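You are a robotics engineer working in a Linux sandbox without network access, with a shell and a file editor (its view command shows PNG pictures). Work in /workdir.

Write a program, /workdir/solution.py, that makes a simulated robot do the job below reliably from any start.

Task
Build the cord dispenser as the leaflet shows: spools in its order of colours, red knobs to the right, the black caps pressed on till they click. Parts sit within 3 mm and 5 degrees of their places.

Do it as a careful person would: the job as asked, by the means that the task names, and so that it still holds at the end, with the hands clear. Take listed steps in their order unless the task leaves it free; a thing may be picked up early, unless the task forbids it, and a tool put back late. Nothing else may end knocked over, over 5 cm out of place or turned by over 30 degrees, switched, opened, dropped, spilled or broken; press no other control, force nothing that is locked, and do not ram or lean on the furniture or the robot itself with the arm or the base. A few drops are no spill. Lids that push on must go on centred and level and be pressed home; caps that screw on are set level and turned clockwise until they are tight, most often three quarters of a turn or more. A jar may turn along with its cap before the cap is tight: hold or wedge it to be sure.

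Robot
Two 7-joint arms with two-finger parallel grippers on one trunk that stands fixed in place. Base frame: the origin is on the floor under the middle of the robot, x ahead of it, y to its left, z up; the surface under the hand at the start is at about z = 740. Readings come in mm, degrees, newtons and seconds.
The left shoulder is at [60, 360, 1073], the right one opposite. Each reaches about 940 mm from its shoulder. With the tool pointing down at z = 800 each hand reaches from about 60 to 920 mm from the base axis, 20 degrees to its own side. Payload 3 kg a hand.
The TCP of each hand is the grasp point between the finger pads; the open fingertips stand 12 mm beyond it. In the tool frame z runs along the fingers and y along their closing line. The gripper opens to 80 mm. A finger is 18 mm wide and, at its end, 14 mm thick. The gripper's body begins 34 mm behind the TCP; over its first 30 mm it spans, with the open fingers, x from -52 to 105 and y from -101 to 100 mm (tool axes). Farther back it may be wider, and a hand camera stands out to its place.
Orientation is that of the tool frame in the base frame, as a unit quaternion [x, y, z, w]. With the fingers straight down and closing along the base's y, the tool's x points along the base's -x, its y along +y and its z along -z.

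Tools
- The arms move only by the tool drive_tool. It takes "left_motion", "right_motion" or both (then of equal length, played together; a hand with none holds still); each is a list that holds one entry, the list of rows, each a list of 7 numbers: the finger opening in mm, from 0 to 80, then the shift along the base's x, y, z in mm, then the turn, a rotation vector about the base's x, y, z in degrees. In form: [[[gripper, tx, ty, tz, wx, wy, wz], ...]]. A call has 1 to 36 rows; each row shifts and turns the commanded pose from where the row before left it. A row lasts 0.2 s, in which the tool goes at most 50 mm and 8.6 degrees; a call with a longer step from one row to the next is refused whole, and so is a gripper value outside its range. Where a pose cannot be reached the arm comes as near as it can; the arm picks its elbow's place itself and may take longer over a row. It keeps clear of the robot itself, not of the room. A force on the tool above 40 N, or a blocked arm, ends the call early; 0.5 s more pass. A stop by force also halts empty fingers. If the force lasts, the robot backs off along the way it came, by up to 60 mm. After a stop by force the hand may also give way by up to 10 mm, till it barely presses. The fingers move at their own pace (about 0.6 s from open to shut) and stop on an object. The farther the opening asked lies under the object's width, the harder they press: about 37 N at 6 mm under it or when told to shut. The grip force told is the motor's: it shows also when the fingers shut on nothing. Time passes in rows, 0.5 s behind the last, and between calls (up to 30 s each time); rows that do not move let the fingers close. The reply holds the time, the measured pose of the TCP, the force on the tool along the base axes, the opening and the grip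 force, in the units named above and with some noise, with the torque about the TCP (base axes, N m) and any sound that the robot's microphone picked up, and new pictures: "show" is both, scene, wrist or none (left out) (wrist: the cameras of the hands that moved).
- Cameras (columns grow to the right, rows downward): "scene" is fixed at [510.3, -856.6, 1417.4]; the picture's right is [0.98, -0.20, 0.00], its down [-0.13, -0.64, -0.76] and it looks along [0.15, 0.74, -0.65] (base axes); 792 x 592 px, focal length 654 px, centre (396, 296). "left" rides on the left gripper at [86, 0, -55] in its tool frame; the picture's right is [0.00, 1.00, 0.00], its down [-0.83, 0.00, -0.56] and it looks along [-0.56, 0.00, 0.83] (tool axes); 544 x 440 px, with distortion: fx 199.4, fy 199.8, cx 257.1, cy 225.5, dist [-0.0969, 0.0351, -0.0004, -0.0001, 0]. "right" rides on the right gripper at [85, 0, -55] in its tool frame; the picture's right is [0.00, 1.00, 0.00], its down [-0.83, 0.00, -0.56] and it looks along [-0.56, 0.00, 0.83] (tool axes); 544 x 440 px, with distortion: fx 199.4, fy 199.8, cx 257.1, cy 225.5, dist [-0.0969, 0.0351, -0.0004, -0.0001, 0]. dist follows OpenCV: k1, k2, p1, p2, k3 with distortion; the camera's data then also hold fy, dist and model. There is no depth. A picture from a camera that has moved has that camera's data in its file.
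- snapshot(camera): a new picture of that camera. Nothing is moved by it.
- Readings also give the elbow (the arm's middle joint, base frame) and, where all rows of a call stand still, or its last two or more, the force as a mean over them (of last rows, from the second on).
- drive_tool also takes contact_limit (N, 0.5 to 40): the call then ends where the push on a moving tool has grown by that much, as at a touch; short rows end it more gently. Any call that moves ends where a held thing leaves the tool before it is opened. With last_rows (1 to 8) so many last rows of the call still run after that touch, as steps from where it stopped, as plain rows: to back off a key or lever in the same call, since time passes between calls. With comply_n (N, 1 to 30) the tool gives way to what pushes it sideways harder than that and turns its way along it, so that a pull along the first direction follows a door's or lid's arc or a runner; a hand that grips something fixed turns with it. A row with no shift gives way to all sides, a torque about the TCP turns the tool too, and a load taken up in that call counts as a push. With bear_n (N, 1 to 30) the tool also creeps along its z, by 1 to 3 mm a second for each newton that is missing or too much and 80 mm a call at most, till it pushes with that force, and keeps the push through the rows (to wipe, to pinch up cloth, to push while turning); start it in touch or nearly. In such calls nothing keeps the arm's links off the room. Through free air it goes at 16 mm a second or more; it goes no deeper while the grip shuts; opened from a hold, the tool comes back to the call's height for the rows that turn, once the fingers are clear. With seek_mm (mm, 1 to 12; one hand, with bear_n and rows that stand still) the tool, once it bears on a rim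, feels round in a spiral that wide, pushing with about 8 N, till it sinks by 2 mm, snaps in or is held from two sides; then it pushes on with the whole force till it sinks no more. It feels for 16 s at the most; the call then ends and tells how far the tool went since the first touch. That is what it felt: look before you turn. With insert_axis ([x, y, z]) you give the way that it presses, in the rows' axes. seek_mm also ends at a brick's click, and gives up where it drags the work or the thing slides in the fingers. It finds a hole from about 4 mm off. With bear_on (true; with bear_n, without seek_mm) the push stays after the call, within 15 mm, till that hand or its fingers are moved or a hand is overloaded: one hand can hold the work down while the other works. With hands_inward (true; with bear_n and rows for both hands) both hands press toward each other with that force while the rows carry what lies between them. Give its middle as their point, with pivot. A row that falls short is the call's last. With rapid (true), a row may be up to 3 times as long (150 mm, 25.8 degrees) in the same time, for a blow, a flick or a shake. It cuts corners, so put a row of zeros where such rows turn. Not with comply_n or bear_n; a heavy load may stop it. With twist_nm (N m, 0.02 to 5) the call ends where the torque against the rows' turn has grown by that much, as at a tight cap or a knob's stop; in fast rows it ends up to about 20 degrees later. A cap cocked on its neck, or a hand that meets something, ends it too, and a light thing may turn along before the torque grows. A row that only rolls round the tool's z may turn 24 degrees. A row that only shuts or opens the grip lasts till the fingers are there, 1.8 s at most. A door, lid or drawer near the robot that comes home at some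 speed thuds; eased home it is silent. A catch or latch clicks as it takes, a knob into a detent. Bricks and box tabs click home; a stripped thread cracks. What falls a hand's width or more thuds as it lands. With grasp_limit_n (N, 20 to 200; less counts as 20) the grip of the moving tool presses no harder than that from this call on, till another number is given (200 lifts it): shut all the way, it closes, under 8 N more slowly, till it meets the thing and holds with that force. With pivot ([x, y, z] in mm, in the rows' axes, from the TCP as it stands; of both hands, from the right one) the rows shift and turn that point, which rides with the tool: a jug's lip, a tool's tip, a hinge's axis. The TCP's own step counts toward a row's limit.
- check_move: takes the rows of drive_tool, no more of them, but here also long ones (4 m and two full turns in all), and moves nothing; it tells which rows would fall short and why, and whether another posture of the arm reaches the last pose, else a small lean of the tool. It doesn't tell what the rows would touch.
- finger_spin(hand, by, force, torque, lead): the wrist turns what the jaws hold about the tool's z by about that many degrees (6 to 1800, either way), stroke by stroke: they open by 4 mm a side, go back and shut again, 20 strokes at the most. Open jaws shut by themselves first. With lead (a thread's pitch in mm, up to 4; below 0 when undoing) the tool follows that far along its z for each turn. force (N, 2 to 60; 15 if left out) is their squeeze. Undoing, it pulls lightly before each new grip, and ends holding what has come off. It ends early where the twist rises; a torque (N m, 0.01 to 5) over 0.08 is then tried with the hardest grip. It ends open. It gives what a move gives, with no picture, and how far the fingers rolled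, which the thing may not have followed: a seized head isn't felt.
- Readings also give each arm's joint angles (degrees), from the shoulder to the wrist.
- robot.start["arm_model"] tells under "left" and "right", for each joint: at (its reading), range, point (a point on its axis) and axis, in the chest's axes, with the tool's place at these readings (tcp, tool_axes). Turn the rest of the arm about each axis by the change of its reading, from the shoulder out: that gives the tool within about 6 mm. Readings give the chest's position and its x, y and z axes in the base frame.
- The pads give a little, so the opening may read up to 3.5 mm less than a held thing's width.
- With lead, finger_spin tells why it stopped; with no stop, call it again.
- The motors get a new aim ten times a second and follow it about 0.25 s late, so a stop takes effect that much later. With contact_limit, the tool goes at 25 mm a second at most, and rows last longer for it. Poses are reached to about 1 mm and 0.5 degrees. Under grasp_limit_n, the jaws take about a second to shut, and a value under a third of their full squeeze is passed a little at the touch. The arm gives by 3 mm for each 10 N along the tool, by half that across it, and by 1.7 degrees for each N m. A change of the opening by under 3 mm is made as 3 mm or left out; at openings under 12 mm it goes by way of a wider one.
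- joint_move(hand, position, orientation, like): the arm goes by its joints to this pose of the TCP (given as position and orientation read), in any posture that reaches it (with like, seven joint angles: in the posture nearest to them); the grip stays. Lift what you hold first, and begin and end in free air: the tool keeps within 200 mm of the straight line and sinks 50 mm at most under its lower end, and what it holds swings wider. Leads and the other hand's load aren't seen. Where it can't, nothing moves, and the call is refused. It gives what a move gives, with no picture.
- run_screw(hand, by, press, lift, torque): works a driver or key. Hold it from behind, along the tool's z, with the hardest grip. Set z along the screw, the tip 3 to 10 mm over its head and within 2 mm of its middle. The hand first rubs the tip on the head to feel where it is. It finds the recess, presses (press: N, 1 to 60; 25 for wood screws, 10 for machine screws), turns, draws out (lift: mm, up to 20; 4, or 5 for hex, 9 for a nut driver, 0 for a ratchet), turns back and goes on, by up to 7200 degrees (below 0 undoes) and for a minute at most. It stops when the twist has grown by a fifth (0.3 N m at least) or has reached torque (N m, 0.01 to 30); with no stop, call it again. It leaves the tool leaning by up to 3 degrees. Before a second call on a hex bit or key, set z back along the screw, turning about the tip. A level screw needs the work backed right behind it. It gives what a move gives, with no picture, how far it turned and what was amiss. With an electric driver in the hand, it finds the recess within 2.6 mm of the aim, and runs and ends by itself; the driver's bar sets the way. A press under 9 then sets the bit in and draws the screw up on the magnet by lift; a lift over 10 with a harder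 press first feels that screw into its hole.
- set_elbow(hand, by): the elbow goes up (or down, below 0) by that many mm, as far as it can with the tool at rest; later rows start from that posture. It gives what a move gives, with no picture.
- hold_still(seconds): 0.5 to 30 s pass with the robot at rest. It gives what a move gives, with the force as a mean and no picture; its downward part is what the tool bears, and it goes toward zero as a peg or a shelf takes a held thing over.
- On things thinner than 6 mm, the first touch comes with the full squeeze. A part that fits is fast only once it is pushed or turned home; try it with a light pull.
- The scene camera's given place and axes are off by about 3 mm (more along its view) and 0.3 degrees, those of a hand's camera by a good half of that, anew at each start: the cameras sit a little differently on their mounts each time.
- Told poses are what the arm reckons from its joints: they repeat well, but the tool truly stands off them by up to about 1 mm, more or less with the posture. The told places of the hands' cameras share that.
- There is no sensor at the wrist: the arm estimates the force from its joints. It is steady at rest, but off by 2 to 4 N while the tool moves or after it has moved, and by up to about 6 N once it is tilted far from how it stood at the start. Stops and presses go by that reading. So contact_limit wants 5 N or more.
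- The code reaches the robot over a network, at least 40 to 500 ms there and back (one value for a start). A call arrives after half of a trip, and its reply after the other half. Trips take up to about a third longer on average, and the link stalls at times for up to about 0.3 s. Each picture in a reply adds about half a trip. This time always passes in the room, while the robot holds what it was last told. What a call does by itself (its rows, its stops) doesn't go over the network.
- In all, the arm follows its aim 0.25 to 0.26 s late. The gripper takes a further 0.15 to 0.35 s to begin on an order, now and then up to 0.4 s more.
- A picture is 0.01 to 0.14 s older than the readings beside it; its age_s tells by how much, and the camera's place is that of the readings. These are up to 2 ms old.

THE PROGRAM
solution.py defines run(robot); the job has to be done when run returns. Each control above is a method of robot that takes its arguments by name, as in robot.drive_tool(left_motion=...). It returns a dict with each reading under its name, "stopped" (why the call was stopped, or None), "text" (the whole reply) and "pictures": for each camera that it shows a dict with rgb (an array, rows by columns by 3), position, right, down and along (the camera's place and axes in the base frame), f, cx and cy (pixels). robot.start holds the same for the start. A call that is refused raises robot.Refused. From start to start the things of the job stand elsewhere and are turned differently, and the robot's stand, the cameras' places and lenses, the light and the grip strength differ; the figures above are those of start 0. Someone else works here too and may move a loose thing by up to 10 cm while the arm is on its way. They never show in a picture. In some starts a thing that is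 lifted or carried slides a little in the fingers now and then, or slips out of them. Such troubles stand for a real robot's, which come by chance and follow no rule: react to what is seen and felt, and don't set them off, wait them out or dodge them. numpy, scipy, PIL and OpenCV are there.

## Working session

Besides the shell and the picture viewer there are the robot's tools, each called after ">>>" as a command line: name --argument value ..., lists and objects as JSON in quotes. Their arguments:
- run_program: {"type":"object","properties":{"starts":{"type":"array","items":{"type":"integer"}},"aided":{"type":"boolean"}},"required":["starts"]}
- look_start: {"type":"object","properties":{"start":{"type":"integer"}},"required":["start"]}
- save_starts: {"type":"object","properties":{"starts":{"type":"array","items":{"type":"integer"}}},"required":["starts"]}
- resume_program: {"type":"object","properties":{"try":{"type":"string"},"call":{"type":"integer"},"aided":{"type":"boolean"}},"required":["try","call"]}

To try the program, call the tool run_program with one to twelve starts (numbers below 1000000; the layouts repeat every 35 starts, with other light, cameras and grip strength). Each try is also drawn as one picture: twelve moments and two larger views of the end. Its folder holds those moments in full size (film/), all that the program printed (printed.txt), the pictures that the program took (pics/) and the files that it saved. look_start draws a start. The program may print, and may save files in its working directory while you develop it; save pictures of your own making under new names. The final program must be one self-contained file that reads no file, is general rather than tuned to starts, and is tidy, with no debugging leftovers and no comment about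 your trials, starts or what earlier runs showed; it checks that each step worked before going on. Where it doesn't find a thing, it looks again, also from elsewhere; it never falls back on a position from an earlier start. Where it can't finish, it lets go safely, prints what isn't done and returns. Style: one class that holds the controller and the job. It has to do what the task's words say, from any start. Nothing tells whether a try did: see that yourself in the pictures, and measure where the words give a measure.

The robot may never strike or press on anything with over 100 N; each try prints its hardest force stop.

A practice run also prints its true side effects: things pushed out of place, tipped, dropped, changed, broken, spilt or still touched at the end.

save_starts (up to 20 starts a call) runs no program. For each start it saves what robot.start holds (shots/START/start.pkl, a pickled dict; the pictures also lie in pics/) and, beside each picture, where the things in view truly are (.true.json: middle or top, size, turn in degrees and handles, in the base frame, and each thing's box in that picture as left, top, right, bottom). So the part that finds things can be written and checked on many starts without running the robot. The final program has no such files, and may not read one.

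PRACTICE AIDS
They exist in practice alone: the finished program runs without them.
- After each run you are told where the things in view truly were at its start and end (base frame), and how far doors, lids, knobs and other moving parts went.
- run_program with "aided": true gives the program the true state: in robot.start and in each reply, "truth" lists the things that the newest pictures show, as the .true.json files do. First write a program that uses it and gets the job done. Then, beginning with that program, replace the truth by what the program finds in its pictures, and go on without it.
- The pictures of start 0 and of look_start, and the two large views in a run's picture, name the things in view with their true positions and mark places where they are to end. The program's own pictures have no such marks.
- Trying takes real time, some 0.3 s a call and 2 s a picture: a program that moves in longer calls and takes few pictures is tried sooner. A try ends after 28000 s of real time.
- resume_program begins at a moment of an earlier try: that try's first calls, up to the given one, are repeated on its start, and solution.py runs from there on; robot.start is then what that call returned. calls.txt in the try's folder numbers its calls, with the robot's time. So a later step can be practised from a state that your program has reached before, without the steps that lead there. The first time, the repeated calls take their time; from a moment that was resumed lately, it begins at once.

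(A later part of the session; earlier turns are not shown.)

```bash
cd /workdir; sed -n 880,1330p solution.py
```

```text
                                                          (32, -36), (32, -48)))])


# --------------------------------------------------------------------- hands

SHOULDERS = {"left": np.array([60.0, 360.0, 1073.0]), "right": np.array([60.0, -360.0, 1073.0])}
PARKING = {"left": pose_at((520, 430, 1000)), "right": pose_at((520, -500, 1000))}
SIDES = {"left": -1, "right": 1}
UPPER_ARM, FOREARM, REACH = 327.0, 393.0, 704.0
FINGER_ROOM = 10.0


def other(hand):
    return HANDS[hand == "left"]


def stretch(hand, pose):
    """How far the arm has to stretch for this pose, to be compared with REACH."""
    up = axes_of(*pose[3:])[:, 2]
    wrist = pose[:3] + 207 * up - SHOULDERS[hand]
    return np.hypot(np.linalg.norm(np.cross(wrist, up)) - 88, wrist @ up)


def bearing(hand, place):
    way = place[:2] - SHOULDERS[hand][:2]
    return np.degrees(np.arctan2(way[1], way[0]))


def wrist_turn(hand, pose):
    """How far from the middle of its range the wrist stands in this pose."""
    axes = axes_of(*pose[3:])
    forearm = (unit((pose[:3] + 207 * axes[:, 2] - SHOULDERS[hand]) * [1, 1, 0]) - 0.55 * Z) @ axes
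    return wrap(-np.degrees(np.arctan2(forearm[1], forearm[0])) - 45 * SIDES[hand])


def wrist_flips(hand, pose):
    """Whether the fingers would point above the forearm's line, so that the wrist had to flip over."""
    up = axes_of(*pose[3:])[:, 2]
    wrist, span = pose[:3] + 207 * up, np.clip(stretch(hand, pose), 300, 715)
    slope = (np.arccos((FOREARM ** 2 + span ** 2 - UPPER_ARM ** 2) / (2 * FOREARM * span))
             - np.arcsin(unit(wrist - SHOULDERS[hand])[2]))
    _, aside, below = up @ axes_of(bearing(hand, wrist), -np.degrees(slope) - 12)
    return below < 0.15 - 0.45 * abs(aside)


def reaches(hand, pose):
    return stretch(hand, pose) < REACH and abs(wrist_turn(hand, pose)) < 150 and not wrist_flips(hand, pose)


def unwound(hand, start, pose):
    """The pose, its heading counted so that the turn from start keeps the wrist within its range."""
    heading = start[3] + bearing(hand, pose) - bearing(hand, start) + wrist_turn(hand, pose) - wrist_turn(hand, start)
    return np.r_[pose[:3], heading + wrap(pose[3] - heading), pose[4:]]


def hand_shape(opening):
    """Palm, camera, back, wrist and fingers."""
    shape = [((0, 0, 74), (28, 103, 42)), ((-68, 0, 80), (43, 18, 35)), ((40, 0, 80), (14, 20, 34)),
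             ((0, 0, 185), (52, 52, 70))]
    for side in (-1, 1):
        shape += [((0, side * (opening / 2 + 7), -2), (9.3, 7.5, 10.3)),
                  ((0, side * (opening / 2 + 15), 21), (9.3, 12, 13))]
    return shape


def way_out(pose):
    """The way nearest to straight up along which open fingers can leave what they stand round."""
    closing = axes_of(*pose[3:])[:, 1]
    return unit(Z - closing * closing[2])


# ----------------------------------------------------------------------- job

SPOOL_PITCH = 45.9
SPOOL_LENGTH = 44.6
AXIS_HEIGHT = 13.9
CHEEK_FACE = SLOT_X + CHEEK_HALF[1]
KNOB_X = CHEEK_FACE + 1.8 + 9
CAP_DEPTH = 10.0
CLICK = 4.0
TRIES = 8
HOLDERS = [pose_at((x, 55, 33.2), 90) for x in (-40, 40)]
SPOOL_BOARD_SHAPE = [((0, 0, -4), (*SPOOL_BOARD_HALF + 3, 4))]
ROD_BOARD_SHAPE = [((0, 0, -4), (*ROD_BOARD_HALF + 3, 4)), *(((*holder[:2], 9), (12, 58, 9)) for holder in HOLDERS)]
VERGES = [((200, 680, 0), (400, 200, 40)), ((200, -695, -20), (400, 200, 20))]
LEAFLET_SHAPE = [((30, 0, 150), (30, 185, 150))]
PLINTH_SHAPE = [((0, 0, -PLINTH_HEIGHT / 2), (*PLINTH_HALF, PLINTH_HEIGHT / 2))]

# Search patterns, sideways and up. A rod's tip is apt to droop before the first hole, and to ride up before the last.
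AROUND = np.array([(0, 0), (0, 1), (0, -1), (1, 0), (-1, 0), (1, 1), (-1, -1), (-1, 1), (1, -1), (0, 2), (0, -2)])
FIRST_HOLE_SWINGS = 0.8 * np.array(
    [(0, 0), (0, 1), (0, 2), (0, -1), (1, 0), (-1, 0), (0, 3), (1, 1), (-1, 1), (0, 4), (0, 5)])
LAST_HOLE_SWINGS = 0.5 * np.array(
    [(0, -1), (0, -4), (2, -3), (-2, -3), (0, -8), (2, -6), (-2, -6), (0, 2), (4, -2), (-4, -2)])


class Setback(Exception):
    """Something did not go as it should; the step can be tried again."""


def new_part(name, kind, colour=None):
    """What is known of a part.

    pose is where it is and goal where it belongs; local and seat are the same in the plinth's frame, local being None
    until it has been set there. A rough pose has only been seen from afar. cradle is where it lay at first.
    """
    return Record(name=name, kind=kind, colour=colour, pose=None, goal=None, local=None, seat=None, cradle=None,
                  lost=True, rough=True, untouched=True, bad_grasps=[], missed=False, clicked=False, last_push=5.5)


def holds(hand, part, poses, grip, roll=9.0):
    """All ways for the hand, gripping the part so and rolled by less than roll, to reach it at these poses."""
    frames = axes_of(*poses[0][3:]) @ part.kind.turns @ axes_of(*grip[3:])
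    for turn in part.kind.turns[(np.abs(frames[:, 2, 1]) < np.sin(np.radians(roll))) & (frames[:, 2, 2] > 0.33)]:
        way = [pose_from(pose[:3] + axes @ grip[:3], axes @ axes_of(*grip[3:]))
               for pose in poses for axes in [axes_of(*pose[3:]) @ turn]]
        if all(reaches(hand, hold) for hold in way):
            yield way


def best_hold(hand, part, poses, grip, opening, obstacles, coming=None, roll=9.0):
    """The best hold that is free at all these poses of the part: its cost, and the hand's pose at the first."""
    def failures(hold):
        return sum(distance(hold, bad) < 8 and angle_between(hold, bad) < 25 for bad in part.bad_grasps)

    def cost(way):
        hold = way[0]
        turn = 0 if coming is None else abs(unwound(hand, coming, hold)[3] - coming[3])
        return abs(hold[4]) / 2 + abs(hold[5]) + abs(wrist_turn(hand, hold)) / 25 + turn / 15 + 30 * failures(hold)

    for way in sorted(holds(hand, part, poses, grip, roll), key=cost):
        if failures(way[0]) < 2 and not any(overlap(boxes_at(hold, hand_shape(opening)), obstacles) for hold in way):
            return cost(way), way[0]
    return None


def settled(part, rest):
    """Where a part comes to lie that is let go at this pose: one that is aslant tips down."""
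    if not 10 < abs(rest[4]) < 80:
        return rest
    height, pitch, roll = part.kind.rests[0]
    return pose_at((*rest[:2], TABLE + height), rest[3], pitch, roll)


class Assembler:
    """Builds the cord dispenser."""

    def __init__(self, robot):
        self.robot, self.reading = robot, robot.start
        self.aim = {hand: np.zeros(6) for hand in HANDS}
        self.opening = {hand: 80.0 for hand in HANDS}
        self.gains, self.mount, self.calibrated = {}, {}, set()
        self.table = self.spool_board = self.rod_board = self.plinth = self.leaflet = self.load = None
        self.plinth_seen_by, self.clicks = None, 0
        self.cheeks = [new_part(f"the {side} cheek", CHEEK) for side in ("right", "left")]
        self.spools = {colour: new_part(f"the {colour} spool", SPOOL, colour) for colour in TINTS}
        self.rods = [new_part(f"the {rank} rod", ROD, "red") for rank in ("first", "second")]
        self.caps = [new_part(f"the {rank} cap", CAP, "black") for rank in ("first", "second")]
        self.parts = [*self.cheeks, *self.spools.values(), *self.rods, *self.caps]
        for cheek, side in zip(self.cheeks, (1, -1)):
            cheek.seat = pose_at((side * SLOT_X, 0, 13.7), 90)
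        for hand in HANDS:
            self.aim[hand] = self.measured(hand)
            self.find_mount(hand)

    # ------------------------------------------------------------- the steps

    def build(self):
        steps = [("find the parts", self.find_parts),
                 ("read the leaflet", self.read_order),
                 ("set the right cheek", self.set_cheek, self.cheeks[0]),
                 ("bring the plinth within reach", self.bring_plinth),
                 ("set the left cheek", self.set_cheek, self.cheeks[1]),
                 ("lay the back row of spools", self.lay_row, 1),
                 ("lay the front row of spools", self.lay_row, -1),
                 *((f"thread {rod.name}", self.set_rod, rod) for rod in self.rods),
                 *((f"press on {cap.name}", self.set_cap, cap, rod) for cap, rod in zip(self.caps, self.rods)),
                 *((f"centre {rod.name}", self.centre_rod, rod) for rod in self.rods),
                 ("check the cheeks and the spools", self.finish)]
        for number, (name, step, *arguments) in enumerate(steps):
            trouble = self.persist(step, *arguments)
            if trouble:
                print(f"Could not {name}: {trouble}. Not done: " + "; ".join(step[0] for step in steps[number:]) + ".")
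                break
        else:
            print("The cord dispenser is built.")
        self.recover()
        for hand in HANDS:
            with suppress(Setback):
                self.park(hand)

    def persist(self, step, *arguments):
        """Tries a step until it works, clearing the hands after each failure. If it never does, gives the reason."""
        for _ in range(TRIES):
            try:
                step(*arguments)
                return None
            except Exception as error:
                trouble = error
                self.recover()
        return trouble

    def recover(self):
        """Sets down what is still held, and lifts the hands clear."""
        with suppress(Setback):
            if self.load:
                self.set_down(self.load.origin)
        for hand in HANDS:
            with suppress(Setback):
                if self.load and self.load.hand == hand:
                    self.drive_on(hand, -80 * Z, feel=8)
                    self.lose()
                if self.opening[hand] == 0 and self.reading[hand + "_grip_width"] > 4:
                    self.grip(hand, self.reading[hand + "_grip_width"] + FINGER_ROOM)
                self.drive_on(hand, max(880 - self.aim[hand][2], 0) * Z, speed=12)
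        self.plinth_seen_by = None

    def find_parts(self):
        for attempt in range(3):
            views = self.survey(attempt)
            for part in self.parts:
                if part.lost:
                    self.place_roughly(part, views)
            if not any(part.lost for part in self.parts):
                break

    def read_order(self):
        for ahead, aside in ((720, -90), (680, 0), (740, -170), (640, -90), (700, 90)):
            found = read_leaflet(self.look_from("right", pose_at((ahead, self.plinth[1] + aside, 915), 0, 28)))
            if found:
                break
        else:
            raise Setback("the leaflet's picture from above is not to be seen")
        rows, panel = found
        self.leaflet = compose(self.table, pose_at((365, panel + 115 - self.table[1], 0), 0, -30))
        for colours, row in zip(rows, (1, -1)):
            for colour, column in zip(colours, (-1, 0, 1)):
                self.spools[colour].seat = pose_at((column * SPOOL_PITCH, row * ROW_Y, 14.5))
        self.move_plinth(self.plinth)

    def set_cheek(self, cheek):
        if cheek.local is not None and self.cheek_stands(cheek, self.see_plinth("right", again=True)):
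            return
        self.see_plinth("right")
        hand = self.fetch(cheek, ("right", "left"), [cheek.seat])
        self.arrive(hand, lambda: shifted(self.holding_at(cheek.goal), 45 * Z))
        self.ease_in(hand, self.holding_at(cheek.goal))
        self.let_go(cheek.goal, cheek.seat)
        if not self.cheek_stands(cheek, self.see_plinth("right", again=True)):
            raise Setback("the cheek does not stand in its slot")

    def ease_in(self, hand, seated):
        """Lowers a cheek into its slot, trying further along if it stays on the rim."""
        for along in (0, -1.5, 1.5, -3, 3):
            target = shifted(seated, along * axes_of(seated[3])[:, 0])
            self.settle(hand, shifted(target, 19 * Z), speed=8)
            self.move(hand, shifted(target, 9 * Z), speed=2, rest=1)
            if self.wiggle_down(hand, target, 11):
                home = self.measured(hand)
                home[2] = seated[2] - 3.5
                return self.move(hand, home, speed=3, rest=2)
        raise Setback("the cheek does not go into the slot")

    def wiggle_down(self, hand, target, height):
        """Leads the pressing hand round in small circles until it has sunk to this height above the target."""
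        for radius in (1.0, 1.5, 2.0):
            if self.measured(hand)[2] < target[2] + height:
                break
            centre = shifted(self.aim[hand], (target - self.measured(hand))[:3] * [0.5, 0.5, 0])
            self.move(hand, *(centre + radius * np.array([np.cos(a), np.sin(a), 0, 0.4 * np.sin(2 * a), 0, 0])
                              for a in np.arange(8) * np.pi / 4), centre, rest=1)
        return self.measured(hand)[2] < target[2] + height

    def bring_plinth(self):
        """Slides the plinth to where the left hand reaches all its places."""
        for _ in range(3):
            site = self.plinth_site()
            if self.strain(self.plinth) < self.strain(site) + 5 and abs(self.plinth[3] - site[3]) < 5:
                return
            self.slide_plinth(site)

    def slide_plinth(self, site):
        """Takes the plinth by its right cheek and slides it toward the site."""
        cheek = self.cheeks[0]
        self.see_plinth("right")
        plan = self.plan(cheek, [], ("right",), tight=True)
        if not plan:
            return
        self.arrive("right", lambda: shifted(compose(cheek.pose, relative(plan.start, plan.pose)), 55 * Z))
        if distance(cheek.pose, plan.start) > 2:
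            return
        self.close_on(cheek, plan)
        grip = relative(self.plinth, shifted(self.aim["right"], -4 * Z))
        site = shifted(site, 4 * unit(site[:3] - self.plinth[:3]))
        count = int(distance(site, self.plinth) / 15 + abs(site[3] - self.plinth[3]) / 5) + 1
        way = [compose(pose, grip) for pose in np.linspace(self.plinth, site, count + 1)]
        try:
            self.move("right", *way, speed=8, spin=2, rest=2)
        finally:
            self.move_plinth(pose_at((*compose(self.measured("right"), inverse(grip))[:2], PLINTH_TOP), site[3]))
            self.plinth_seen_by = None
        self.open_and_leave("right", plan.grasp.width)
        if any(rod.local is not None for rod in self.rods):
            self.see_plinth("right")
        else:
            self.set_cheek(cheek)

    def lay_row(self, row):
        """Lays the spools of a row, first those at the cheeks; each look at the plinth checks those that lie there."""
        spools = [spool for spool in self.spools.values() if spool.seat[1] * row > 0]
        for _ in range(8):
            self.see_plinth(self.plinth_seen_by or "left")
            waiting = [spool for spool in spools
                       if spool.local is None or abs(spool.local[0] - spool.seat[0]) > 2.8 and not self.has_rod(spool)]
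            if not waiting:
                return
            waiting = [spool for spool in waiting if spool.seat[0]] or waiting
            self.set_spool(min(waiting, key=lambda spool: (
                spool.local is None, spool.lost or stretch("left", pose_at(spool.pose[:3])))))
        raise Setback("the spools do not stay in their places")

    def set_spool(self, spool):
        """Lowers the spool where its row has room, and slides it up to the cheek or the neighbour."""
        def laid(x):
            return self.holding_at(compose(self.plinth, pose_at((x, *spool.seat[1:3]))))

        self.bring_plinth()
        self.see_plinth("left")
        hand = self.fetch(spool, ("left", "right"), [spool.seat])
        self.arrive(hand, lambda: shifted(laid(self.room_for(spool)[0]), 50 * Z))
        entry, place = self.room_for(spool)
        for along in (0, -1.2, 1.2, -2.4, 2.4):
            target = laid(entry + along)
            self.settle(hand, shifted(target, 35 * Z), speed=8)
            if self.move(hand, shifted(target, 23 * Z), speed=2, feel=6):
                self.move(hand, target, feel=8, rest=2)
            sunk = self.measured(hand)[2] - target[2]
            if sunk < 12:
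                break
        else:
            self.drive_on(hand, 20 * Z, speed=8)
            mates = [mate for mate in self.row_mates(spool) if not self.has_rod(mate)]
            if mates:
                gains = [distance(mate.seat, spool.seat) - distance(mate.local, spool.seat) for mate in mates]
                mates[np.argmax(gains)].local = None
            raise Setback("the spool does not go down into its place")
        if entry != place:
            self.move(hand, shifted(laid(place), max(sunk, 0) * Z), speed=2, rest=1)
        local = pose_at((place, *spool.seat[1:3]))
        self.let_go(compose(self.plinth, local), local)
        self.see_plinth(hand, again=True)

    def row_mates(self, spool):
        return [mate for mate in self.spools.values()
                if mate is not spool and mate.local is not None and mate.seat[1] == spool.seat[1]]

    def has_rod(self, spool):
        return any(rod.local is not None and rod.seat[1] == spool.seat[1] for rod in self.rods)

    def room_for(self, spool):
        """Where along its row to lower the spool, and where to leave it."""
        x, wall = spool.seat[0], SLOT_X - CHEEK_HALF[1] + SPOOL_LENGTH / 2
        walls = np.array([-wall, wall, *(mate.local[0] for mate in self.row_mates(spool))])
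        low, high = walls[walls < x].max() + SPOOL_LENGTH, walls[walls > x].min() - SPOOL_LENGTH
        if high - low < 10:
            place = np.clip(x, (low + high) / 2 - 0.6, (low + high) / 2 + 0.6)
            return place, place
        side = 1 if x - low < high - x else -1
        place = np.clip((low if side > 0 else high) + 0.3 * side, x - 1, x + 1)
        return place + 3.5 * side, place

    def set_rod(self, rod):
        self.bring_plinth()
        if rod.seat is None:
            self.choose_row(rod)
        if rod.lost or not self.threaded(rod):
            for row in (1, -1):
                self.lay_row(row)
            self.see_plinth("right")
            self.locate(rod)
        if not self.threaded(rod):
            outside = shifted(rod.seat, (ROD_TIP + 28) * X)
            self.fetch(rod, ("right",), [rod.seat, outside], located=True)
            self.line_up(rod, outside)
            self.thread(rod, outside[0])
        self.centre_rod(rod, 3.0)

    def line_up(self, rod, outside):
        """Brings the held rod before its hole. Whether it has tipped is first seen against the plain table."""
        def ready(shift=0 * Z):
            return shifted(self.holding_at(compose(self.plinth, outside)), shift)

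        self.travel("right", ready(30 * Z))
        self.back_plinth(rod)
        for _ in range(3):
            behind = self.slide_in(self.look_from("right", ready((110 - outside[1]) * X + 16 * Z)))
            self.load.held = behind[0]
            before = self.slide_in(self.travel("right", ready(), together=True, show=True))
            if distance(point_on(before[0], ROD_TIP * X), point_on(behind[0], ROD_TIP * X)) < 2.5:
                break
        else:
            self.load.held = best_of([behind, before])[0]
        self.correct("right", ready())

    def choose_row(self, rod):
        """Gives the rod a free row into which the hand can lead it without meeting the other rod."""
        taken = [mate.seat[1] for mate in self.rods if mate.seat is not None]
        seats = [pose_at((KNOB_X, y, AXIS_HEIGHT), 180) for y in (ROW_Y, -ROW_Y) if y not in taken]
        lying = [mate.pose for mate in self.rods if mate is not rod and not mate.lost and mate.local is None]
        rod.seat = max(seats, key=lambda seat: min(
            (abs(point_in(pose, point_on(self.plinth, seat[:3] + ROD_TIP * X))[1]) for pose in lying), default=0))
        self.move_plinth(self.plinth)

    def back_plinth(self, rod):
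        """Puts the left fingers against the left cheek, above the rod's hole, so that no push shifts the plinth."""
        place = (-CHEEK_FACE - 0.3, rod.seat[1], AXIS_HEIGHT + 18)
        above = shifted(self.finger_at("left", place, 14), 45 * Z)
        if not self.plinth_stays(self.travel("left", above, together=True, opening=0, show=True)):
            self.see_plinth("left", again=True)
        self.put_finger("left", place)

    def thread(self, rod, start):
        """Leads the held rod from start to its seat. Where its tip meets a cheek, it swings about to find the hole."""
        def rod_at(x, pivot=SLOT_X, swing=(0, 0)):
            swung = pose_at((pivot, rod.seat[1], AXIS_HEIGHT + 0.7), 180 + swing[0], swing[1])
            return self.holding_at(compose(self.plinth, compose(swung, pose_at((pivot - x) * X))), self.aim["right"])

        def knob_x():
            return point_in(self.plinth, compose(self.measured("right"), self.load.held)[:3])[0]

        def feel_in(end, pivot, swings):
            for number, swing in enumerate(swings):
                if number:
                    x = min(knob_x() + 5, start)
                    self.move("right", rod_at(x, pivot, swings[number - 1]), rod_at(x, pivot, swing), speed=3, rest=1)
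                backing = self.measured("left")
                if self.move("right", rod_at(end, pivot, swing), feel=9, rest=2):
                    return swing
                yielded = (self.measured("left") - backing)[:3] @ axes_of(*self.plinth[3:])
                self.move_plinth(compose(self.plinth, pose_at(yielded * X)))
                if knob_x() < end + 3:
                    return swing
            raise Setback("the rod does not go through")

        touching = CHEEK_FACE + ROD_TIP
        try:
            if start > touching - 14:
                swing = feel_in(touching - 14, touching, FIRST_HOLE_SWINGS)
                self.load.held = compose(self.load.held, pose_at((0, 0, 0), *-swing))
            feel_in(KNOB_X, SLOT_X, LAST_HOLE_SWINGS)
        except Setback:
```

```bash
cd /workdir; sed -n 1330,1760p solution.py
```

```text
        except Setback:
            if self.load:
                self.move("right", rod_at(knob_x()), rod_at(KNOB_X + ROD_TIP + 15), speed=4)
            raise
        self.let_go(rod.goal, rod.seat)

    def centre_rod(self, rod, leeway=1.2):
        """Sees that the rod is in its holes, and slides it along until its knob stands where it should."""
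        for _ in range(4):
            view = self.see_plinth("right", again=True)[0]
            if rod.local is None or self.find_along([self.screened(view, rod)], rod, button_outline, redness) < 0.6:
                self.locate(rod)
                if not self.threaded(rod):
                    rod.local = None
                    raise Setback("the rod is not in its holes")
                self.put_along(rod, point_in(self.plinth, rod.pose[:3])[0])
            excess = rod.local[0] - KNOB_X
            if abs(excess) < leeway:
                return
            if excess > 6:
                plan = self.plan(rod, [rod.goal], ("right",))
                if not plan:
                    raise Setback("the knob cannot be gripped")
                self.back_plinth(rod)
                self.close_on(rod, plan, together=True)
                self.take(rod, plan)
                self.thread(rod, KNOB_X + excess)
            else:
                self.nudge(rod, ("right",))
            leeway += 0.3
        raise Setback("the rod does not stay in its place")

    def nudge(self, part, hands):
        """Slides a rod, or a spool on its rod, the last millimetres to its seat."""
        plan = self.plan(part, [], hands, tight=True)
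        if not plan:
            raise Setback(f"no way to grip {part.name}")
        self.close_on(part, plan)
        self.settle(plan.hand, shifted(self.measured(plan.hand), (part.goal - part.pose)[:3]), speed=1)
        self.open_and_leave(plan.hand, plan.grasp.width)
        self.put_along(part, part.seat[0])

    def finish(self):
        """Presses down a cheek that has ridden up, and moves back a spool that has been pushed along."""
        for leeway in (1.3, 1.6, 1.9, 2.2, 2.6):
            views = self.see_plinth("left", again=True)
            errors = [self.cheek_error(cheek, views) for cheek in self.cheeks]
            risen = [(cheek, error) for cheek, error in zip(self.cheeks, errors)
                     if error is not None and max(error[2], abs(error[4])) > leeway]
            astray = [spool for spool in self.spools.values() if abs(spool.local[0] - spool.seat[0]) > max(leeway, 2)]
            if risen:
                self.press_down(*risen[0])
            elif astray:
                self.nudge(max(astray, key=lambda spool: abs(spool.local[0] - spool.seat[0])), ("left",))
            else:
                return
        raise Setback("a cheek or a spool does not stay in its place")

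    def press_down(self, cheek, error):
        hand = HANDS[cheek.seat[0] > 0]
        top = point_on(cheek.goal, (np.clip(8 * error[4], -20, 20), 0, CHEEK_HALF[2] + 12))
        above = pose_at(top + 15 * Z, self.plinth[3] + 180 * (hand == "right"))
        self.travel(hand, above, opening=0, rest=2)
        self.correct(hand, above, 1.0)
        self.drive_on(hand, -20 * Z, speed=2, feel=14, rest=2)
        self.drive_on(hand, 30 * Z, speed=10)

    def set_cap(self, cap, rod):
        """Slips the cap on and presses it home between the fingers of both hands, so that the cheeks bear nothing."""
        cap.seat = pose_at((KNOB_X - ROD_TIP + CAP_DEPTH - 9, *rod.seat[1:3]))
        behind_knob, behind_cap = rod.seat[:3] + (9 + CLICK / 2) * X, cap.seat[:3] - (9 + CLICK / 2) * X
        if cap.clicked:
            return
        self.bring_plinth()
        self.see_plinth("left", again=True)
        if cap.local is None:
            self.fetch(cap, ("left",), [shifted(cap.seat, -2 * X), shifted(cap.seat, -20 * X)])
            outside = shifted(cap.seat, -40 * X)
            self.arrive("left", lambda: shifted(self.holding_at(compose(self.plinth, outside)), 35 * Z))
            self.put_finger("right", behind_knob)
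            self.slip_on(cap)
            if not cap.clicked:
                self.put_finger("left", behind_cap)
        else:
            self.put_finger("left", behind_cap - CLICK * X)
            self.put_finger("right", behind_knob)
            self.drive_on("left", CLICK * axes_of(*self.plinth[3:])[:, 0], speed=2, rest=1)
        self.press_home(cap)

    def finger_at(self, hand, place, gap=0.0):
        """The pose at which the flat side of the hand's shut fingers stands so far outside this place on the plinth."""
        return compose(self.plinth, pose_at(np.add(place, ((9.2 + gap) * SIDES[hand], 0, 4))))

    def put_finger(self, hand, place):
        self.travel(hand, self.finger_at(hand, place, 12), together=True, opening=0)
        self.settle(hand, self.finger_at(hand, place, 5), speed=2.5)
        self.move(hand, self.finger_at(hand, place), speed=2.5, rest=1)

    def span(self, left):
        """How far along the plinth this point of the left hand is from the side of the right fingers."""
        points = point_on(self.measured("right"), (-9, 0, -4)), point_on(self.measured("left"), left)
        return np.subtract(*point_in(self.plinth, points))[0]

    def squeeze(self, cap, line, step):
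        """Brings each hand so much nearer to the other, keeping to their line. Tells whether they were stopped."""
        axis, clicks = axes_of(*self.plinth[3:])[:, 0], self.clicks
        drifts = {hand: (line[hand] - self.measured(hand))[:3] for hand in HANDS}
        common = sum(drifts.values()) @ axis / 2
        shifts = {hand: 0.8 * (drift + (common - drift @ axis) * axis) - step * SIDES[hand] * axis
                  for hand, drift in drifts.items()}
        try:
            return self.move_both({hand: shifted(self.aim[hand], shifts[hand]) for hand in HANDS}, speed=15, rest=2)
        finally:
            cap.clicked |= self.clicks > clicks

    def push(self):
        return max(abs(self.reading[hand + "_force"] @ axes_of(*self.plinth[3:])[:, 0]) for hand in HANDS)

    def slip_on(self, cap):
        """Slides the held cap over the rod's tip, as far as it readily goes, while the right fingers back the knob.

        A cap that misses has most likely slid in the fingers, so the tip is only searched for after a new grip.
        """
        backing = self.measured("right")
        for step in AROUND if cap.missed else AROUND[:1]:
            before, on = (self.holding_at(compose(self.plinth, shifted(cap.seat, [x, *2.2 * step])), self.aim["left"])
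                          for x in (-16, 0))
            self.settle("left", before, speed=8)
            self.move("left", on, feel=9, rest=2)
            if self.span(self.load.held[:3]) < ROD_TIP + 18 - CAP_DEPTH + CLICK + cap.missed:
                line = {"left": on, "right": backing}
                for _ in range(4):
                    if self.squeeze(cap, line, 2.5) or cap.clicked or self.push() > 11:
                        break
                self.move_both({hand: self.measured(hand) for hand in HANDS}, speed=3, rest=1)
                return self.let_go(cap.goal, cap.seat)
            self.drive_on("left", before[:3] - on[:3], speed=4)
        cap.missed = True
        raise Setback("the cap does not go over the rod's tip")

    def press_home(self, cap):
        """Presses cap and knob together, a little harder each time, until the cap clicks. One that droops is lifted."""
        axis, line = axes_of(*self.plinth[3:])[:, 0], {hand: self.measured(hand) for hand in HANDS}
        length, lifts = ROD_TIP + 9 + 18 - CAP_DEPTH, 0
        missing = stopped = False
        for _ in range(18):
            if cap.clicked or missing or stopped:
                break
            stopped = self.squeeze(cap, line, 2.5 if self.push() < 29 else cap.last_push)
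            excess = self.span((9, 0, -4)) - length
            missing = excess < -6
            if excess > 3 and self.push() > 5 and lifts < 4:
                line["left"], lifts = shifted(line["left"], Z), lifts + 1
        self.move_both({hand: shifted(line[hand], 8 * SIDES[hand] * axis) for hand in HANDS}, speed=4, rest=1)
        self.move_both({hand: shifted(self.aim[hand], 70 * Z) for hand in HANDS}, speed=20)
        self.plinth_seen_by = None
        if not cap.clicked:
            cap.last_push = min(cap.last_push + 2.5, 13)
            if missing:
                cap.local, cap.lost = None, True
            raise Setback("the cap has not clicked")

    # ------------------------------------------------------ where things are

    def survey(self, attempt=0):
        """Looks over the whole table, each attempt from other places, and finds its edge, the boards and the plinth."""
        ahead, aside, heading = ((700, 0, 0), (660, 60, 15), (730, -60, -15))[attempt % 3]
        views = []
        for hand, y in (("right", -430), ("left", 130), ("right", -140)):
            views.append(self.look_from(hand, pose_at((ahead, y + aside, 970), heading, -12)))
        headings = np.arange(-150.0, -29.0, 2)
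        rod_board = find_rectangles(views, ROD_BOARD_HALF, warmth, (BOARD_TOP, TABLE), headings)[0][0]
        boards = find_rectangles(views, SPOOL_BOARD_HALF, warmth, (BOARD_TOP, TABLE), headings, 12)
        spool_board = max(boards, key=lambda found: found[1] - (distance(found[0], rod_board) < 170))[0]
        if self.table is None:
            edge = find_table_edge(views)
            self.table = compose(edge, pose_at(point_in(edge, (rod_board + spool_board)[:3] / 2) * Y))
        for old, new, kinds in ((self.rod_board, rod_board, (ROD, CHEEK)),
                                (self.spool_board, spool_board, (SPOOL, CAP))):
            for part in self.parts:
                if part.kind in kinds and part.cradle is not None and distance(old, new) > 6:
                    part.cradle = None
        self.rod_board, self.spool_board = rod_board, spool_board
        self.seek_plinth(views)
        for part in self.standing():
            if part.local is None and (part.untouched or part.kind is not CHEEK):
                if all(distance(pose, part.pose) > 15 for pose in self.sightings(part, views)):
                    part.lost = True
        for part in self.parts:
            if part.lost and part.pose is not None and (part.untouched or part.kind is not CHEEK):
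                self.place_roughly(part, views)
        return views

    def seek_plinth(self, views):
        pose, _ = find_rectangles(views, PLINTH_HALF, darkness, (PLINTH_TOP, TABLE + 2), np.arange(-150.0, -29.0, 2))[0]
        if self.plinth is None or distance(pose, self.plinth) > 14 or abs(pose[3] - self.plinth[3]) > 6:
            self.move_plinth(pose)
            self.plinth_seen_by = None

    def move_plinth(self, pose):
        self.plinth = pose
        for part in self.parts:
            if part.seat is not None:
                part.goal = compose(pose, part.seat)
            if part.local is not None:
                part.pose = compose(pose, part.local)

    def see_plinth(self, hand, again=False):
        """Measures the plinth and its spools with this hand's camera. The first time, it measures the camera too."""
        if self.plinth_seen_by == hand and not again:
            return None
        first = hand not in self.calibrated and not self.load
        spread = [5, 5, 1, 3] + ([3, 3, 3, 0.25, 0.25, 0.25] if first else [0] * 6)
        slots = [np.sign(cheek.seat[0]) for cheek in self.cheeks if cheek.local is None]

        def model(numbers, view):
            outline = plinth_outline(pose_at(numbers[:3], numbers[3]), mounted(view, numbers[4:]), slots)
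            return np.vstack([outline, pad_outline(view)]) if first else outline

        def fitted(x, y, turn):
            start = np.r_[self.plinth[:2] + (x, y), PLINTH_TOP, self.plinth[3] + turn, self.mount[hand]]
            numbers, score = fit(views, model, start, spread)
            return numbers, score * (abs(numbers[2] - PLINTH_TOP) < 4)

        for attempt in range(6):
            if attempt > 2:
                self.survey(attempt)
            headings = [self.plinth[3] + 90 + SIDES[hand] * turn for turn in ((90, 45, 0) if first else (65, 0))]
            views = [self.screened(self.look_at(hand, self.plinth[:3], heading, 200 + 12 * attempt))
                     for heading in headings]
            for offsets, turns in (((0,), (0,)), ((0, -11, 11), (0, -5, 5)), ((0, -11, 11, -22, 22), (0, -5, 5))):
                numbers, score = best_of(fitted(*start) for start in product(offsets, offsets, turns))
                if score > 0.7:
                    break
            if score < 0.55:
                self.seek_plinth([mounted(views[-1], self.mount[hand])])
                continue
            sure = score > 0.7 or score > 0.62 and distance(numbers, self.plinth) < 8
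            self.move_plinth(pose_at(numbers[:3], numbers[3]))
            if sure or attempt > 2:
                self.mount[hand], self.plinth_seen_by = numbers[4:], hand
                self.calibrated |= {hand} if first else set()
                views = [mounted(view, self.mount[hand]) for view in views]
                self.check_spools(views)
                return views
        raise Setback("the plinth is not to be found")

    def plinth_stays(self, view):
        slots = [np.sign(cheek.seat[0]) for cheek in self.cheeks if cheek.local is None]
        pose, score = fit([self.screened(view)], lambda pose, view: plinth_outline(pose, view, slots), self.plinth,
                          [3, 3, 0, 2, 0, 0], widths=(5, 3, 2))
        shift = np.cross((pose - self.plinth)[:3], unit(self.plinth[:3] - view.eye))
        return score > 0.55 and np.linalg.norm(shift) < 1.8 and abs(pose[3] - self.plinth[3]) < 1.2

    def check_spools(self, views):
        """Sees whether the spools that were laid are still there, and where along their rows."""
        for spool in self.spools.values():
            if spool.local is None:
                continue
            shares = [coverage(self.screened(view, spool), spool.colour, spool.pose, 12, 13.9) for view in views]
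            clear = [view for view, share in zip(views, shares) if share is not None]
            if clear and max(share or 0 for share in shares) < 0.3 and not self.has_rod(spool):
                spool.local, spool.lost = None, True
            elif clear:
                self.find_along(clear, spool, spool_outline, lambda view: chroma(view, spool.colour))

    def find_along(self, views, part, outline, channel):
        """Measures where along its row a spool or a knob lies, and tells how well that fits."""
        starts = [shifted(part.local, along * X) for along in (0, -5, 5)]
        if distance(part.local, part.seat) > 3:
            starts.append(part.seat)
        local, score = best_of(fit(views, lambda local, view: outline(compose(self.plinth, local), view), start,
                                   [4, 0.3, 0.3, 0, 0, 0], channel, swell=0.6) for start in starts)
        if score > 0.4 and not (part.kind is SPOOL and self.has_rod(part) and distance(local, part.seat) > 6):
            self.put_along(part, local[0])
        return score

    def put_along(self, part, x):
        part.local = np.r_[x, part.seat[1:]]
        part.pose, part.lost = compose(self.plinth, part.local), False

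    def cheek_error(self, cheek, views):
        """The cheek's pose as seen from its goal; None if it is not near there."""
        pose, score = fit([self.screened(view, cheek) for view in views], cheek_outline, cheek.goal,
                          [1.5, 1.5, 3, 1, 3, 0], widths=(5, 3, 2))
        return relative(cheek.goal, pose) if score > 0.4 else None

    def cheek_stands(self, cheek, views):
        error = self.cheek_error(cheek, views)
        if error is not None and np.abs(error[:5]).max() < 2.2:
            return True
        cheek.local, cheek.lost = None, error is None
        cheek.pose = cheek.goal if error is None else compose(cheek.goal, error)
        return False

    def threaded(self, rod):
        return on_line(rod, rod.pose[:3])

    def strain(self, site):
        """By how much the arms would have to overreach if the plinth stood here."""
        return max(stretch("left", compose(site, pose_at((SPOOL_PITCH, ROW_Y, 20)))) - REACH + 8,
                   stretch("right", compose(site, pose_at((-SLOT_X, 0, 25), 90, 8))) - REACH + 8, 0)

    def plinth_sites(self, cost):
        """The places, square to the table's edge, to which the plinth can be slid, in the order of their cost."""
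        sites = [pose_at((*point_on(self.table, (x, y, 0))[:2], PLINTH_TOP), self.table[3] - 90)
                 for x in np.arange(PLINTH_HALF[1] + 14, 280, 6) for y in np.arange(-180, 180, 6)]
        others = self.obstacles(lambda part: part.local is not None, table=False, plinth=False)
        for site in sorted(sites, key=cost):
            if not any(overlap(boxes_at(self.plinth + (site - self.plinth) * share, PLINTH_SHAPE, margin), others)
                       for share, margin in ((1, 13), (0.75, 5), (0.5, 3), (0.25, 0))):
                yield site

    def plinth_site(self):
        """The nearest place at which the plinth is best reached."""
        return next(self.plinth_sites(lambda site: self.strain(site) + 0.03 * distance(site, self.plinth)), self.plinth)

    def lookalikes(self, part):
        """The poses of known parts that might be taken for this one: those of its colour; for a cap, spools too."""
        return [mate.pose for mate in self.standing(part)
                if mate.colour == part.colour or part.kind is CAP and mate.kind in (CAP, SPOOL)]

    def sightings(self, part, views):
        """The poses at which these views suggest the part, the likeliest first."""
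        known = self.lookalikes(part)
        if part.kind is CHEEK:
            found = [(compose(self.rod_board, holder), 0.3) for holder in HOLDERS]
            if part.lost and part.pose is not None:
                found += [(pose, 0.95 - score) for view in views
                          for pose, score in seek_cheeks([view], known, cheeks_by_holes(view), 2.5, 5) if score > 0.62]
        else:
            found = [(pose_at(place),
                      abs(np.log(width / part.kind.blob)) + 0.15 * np.linalg.norm(unit(view.eye - place)[:2]))
                     for view in views for place, width in find_blobs(view, part.colour, TABLE + 24)
                     if 0.6 < width / part.kind.blob < 1.35 and 0 < point_in(self.table, place)[0] < 400]
        last = self.spool_board if part.pose is None and part.kind in (SPOOL, CAP) else part.pose
        poses = []
        for pose, _ in sorted(found, key=lambda item: item[1] + (0 if last is None else distance(item[0], last) / 600)):
            if all(distance(pose, taken) > 24 for taken in known + poses):
                poses.append(pose)
        return poses

    def place_roughly(self, part, views):
        best = 0.3
        for guess in self.sightings(part, views)[:4]:
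            pose, score = guess, 1.0
            if part.kind is not CHEEK:
                view = min(views, key=lambda view: distance(view.eye, guess) + 999 * ~in_sight(view, guess[:3]))
                pose, score = part.kind.measure([view], part, guess)
            if score > best:
                part.pose, part.lost, part.rough, best = pose, False, True, score
            if best > 0.7:
                break

    def locate(self, part):
        """Measures the part from close by: where it was last seen, else wherever a survey suggests it."""
        for attempt in range(4):
            if part.kind is CAP and not part.untouched:
                part.colour = "black" if attempt == 2 else "jet"
            if attempt:
                guesses = self.sightings(part, self.survey(attempt - 1))[:3]
            else:
                guesses = [] if part.pose is None else [part.pose]
            for guess in guesses:
                pose = self.examine(part, guess)
                if pose is not None:
                    moved = not attempt and not part.lost and distance(pose, part.pose) > 15
                    part.pose, part.lost, part.rough = pose, False, False
                    while overlap(boxes_at(pose, part.kind.shape, 4), boxes_at(self.leaflet, LEAFLET_SHAPE)):
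                        self.leaflet = shifted(self.leaflet, 2 * X)
                    if not moved:
                        return
                    break
            else:
                part.local, part.lost = None, True
        raise Setback(f"{part.name} is not to be found")

    def examine(self, part, guess):
        """The part's pose as measured from two sides; None if it is not near the guess."""
        usual = "left" if part.kind in (SPOOL, CAP) else "right"
        hand = min(HANDS, key=lambda hand: max(stretch(hand, pose_at(guess[:3])), REACH + 40) + 30 * (hand != usual))

        def look(turn, back=0):
            gap = 170 if part.kind in (CHEEK, ROD) else 140
            view = self.look_at(hand, guess[:3], bearing(hand, guess) + turn * SIDES[hand], gap + back)
            return self.screened(view, part)

        if part.kind is CHEEK:
            for back in (50, 0, 0) if part.lost else (0, 0):
                pose, score = measure_cheek([look(0, back), look(70, back)], guess, self.lookalikes(part))
                if score > 0.6 and distance(pose, guess) < 50 and not back:
                    return pose
                if score > 0.45:
                    guess = pose
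                elif not back:
                    break
            return None
        for _ in range(3):
            view = look(0)
            place = self.unclaimed_blob(view, part, guess)
            if place is None:
                return None
            near, guess = distance(place, guess) < 25, pose_at(place, *guess[3:])
            if near:
                break
        for turn in (70, -60):
            pose, score = part.kind.measure([view, look(turn)], part, guess)
            if score > 0.42 and TABLE < pose[2] < TABLE + 90:
                return self.facing_bore(hand, pose) if part.kind is CAP else pose
        return None

    def unclaimed_blob(self, view, part, guess):
        known = self.lookalikes(part)
        places = [place for place, width in find_blobs(view, part.colour, guess[2])
                  if 0.6 < width / part.kind.blob < 1.35 and distance(place, guess) < 160
                  and point_in(self.table, place)[0] > 0
                  and all(np.linalg.norm(np.cross(pose[:3] - place, unit(place - view.eye))) > 15 for pose in known)]
        return min(places, key=lambda place: distance(place, guess), default=None)

    def facing_bore(self, hand, cap):
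        """The cap's pose with its x toward the bore, found by a look at one of its ends."""
        heading = min((cap[3], cap[3] + 180), key=lambda heading: abs(wrist_turn(hand, pose_at(cap[:3], heading))))
        view = self.look_at(hand, cap[:3], heading, 140, 8)
        end = np.sign(point_in(cap, view.eye)[0])
        return cap if (hollowness(view, cap, end) > 0.27) == (end > 0) else compose(cap, pose_at((0, 0, 0), 180))

    # ------------------------------------------------------ gripping, carrying

    def obstacles(self, ignored=lambda part: False, table=True, plinth=True):
        """The boxes of all that is known to stand about."""
        things = [(self.spool_board, SPOOL_BOARD_SHAPE), (self.rod_board, ROD_BOARD_SHAPE),
```

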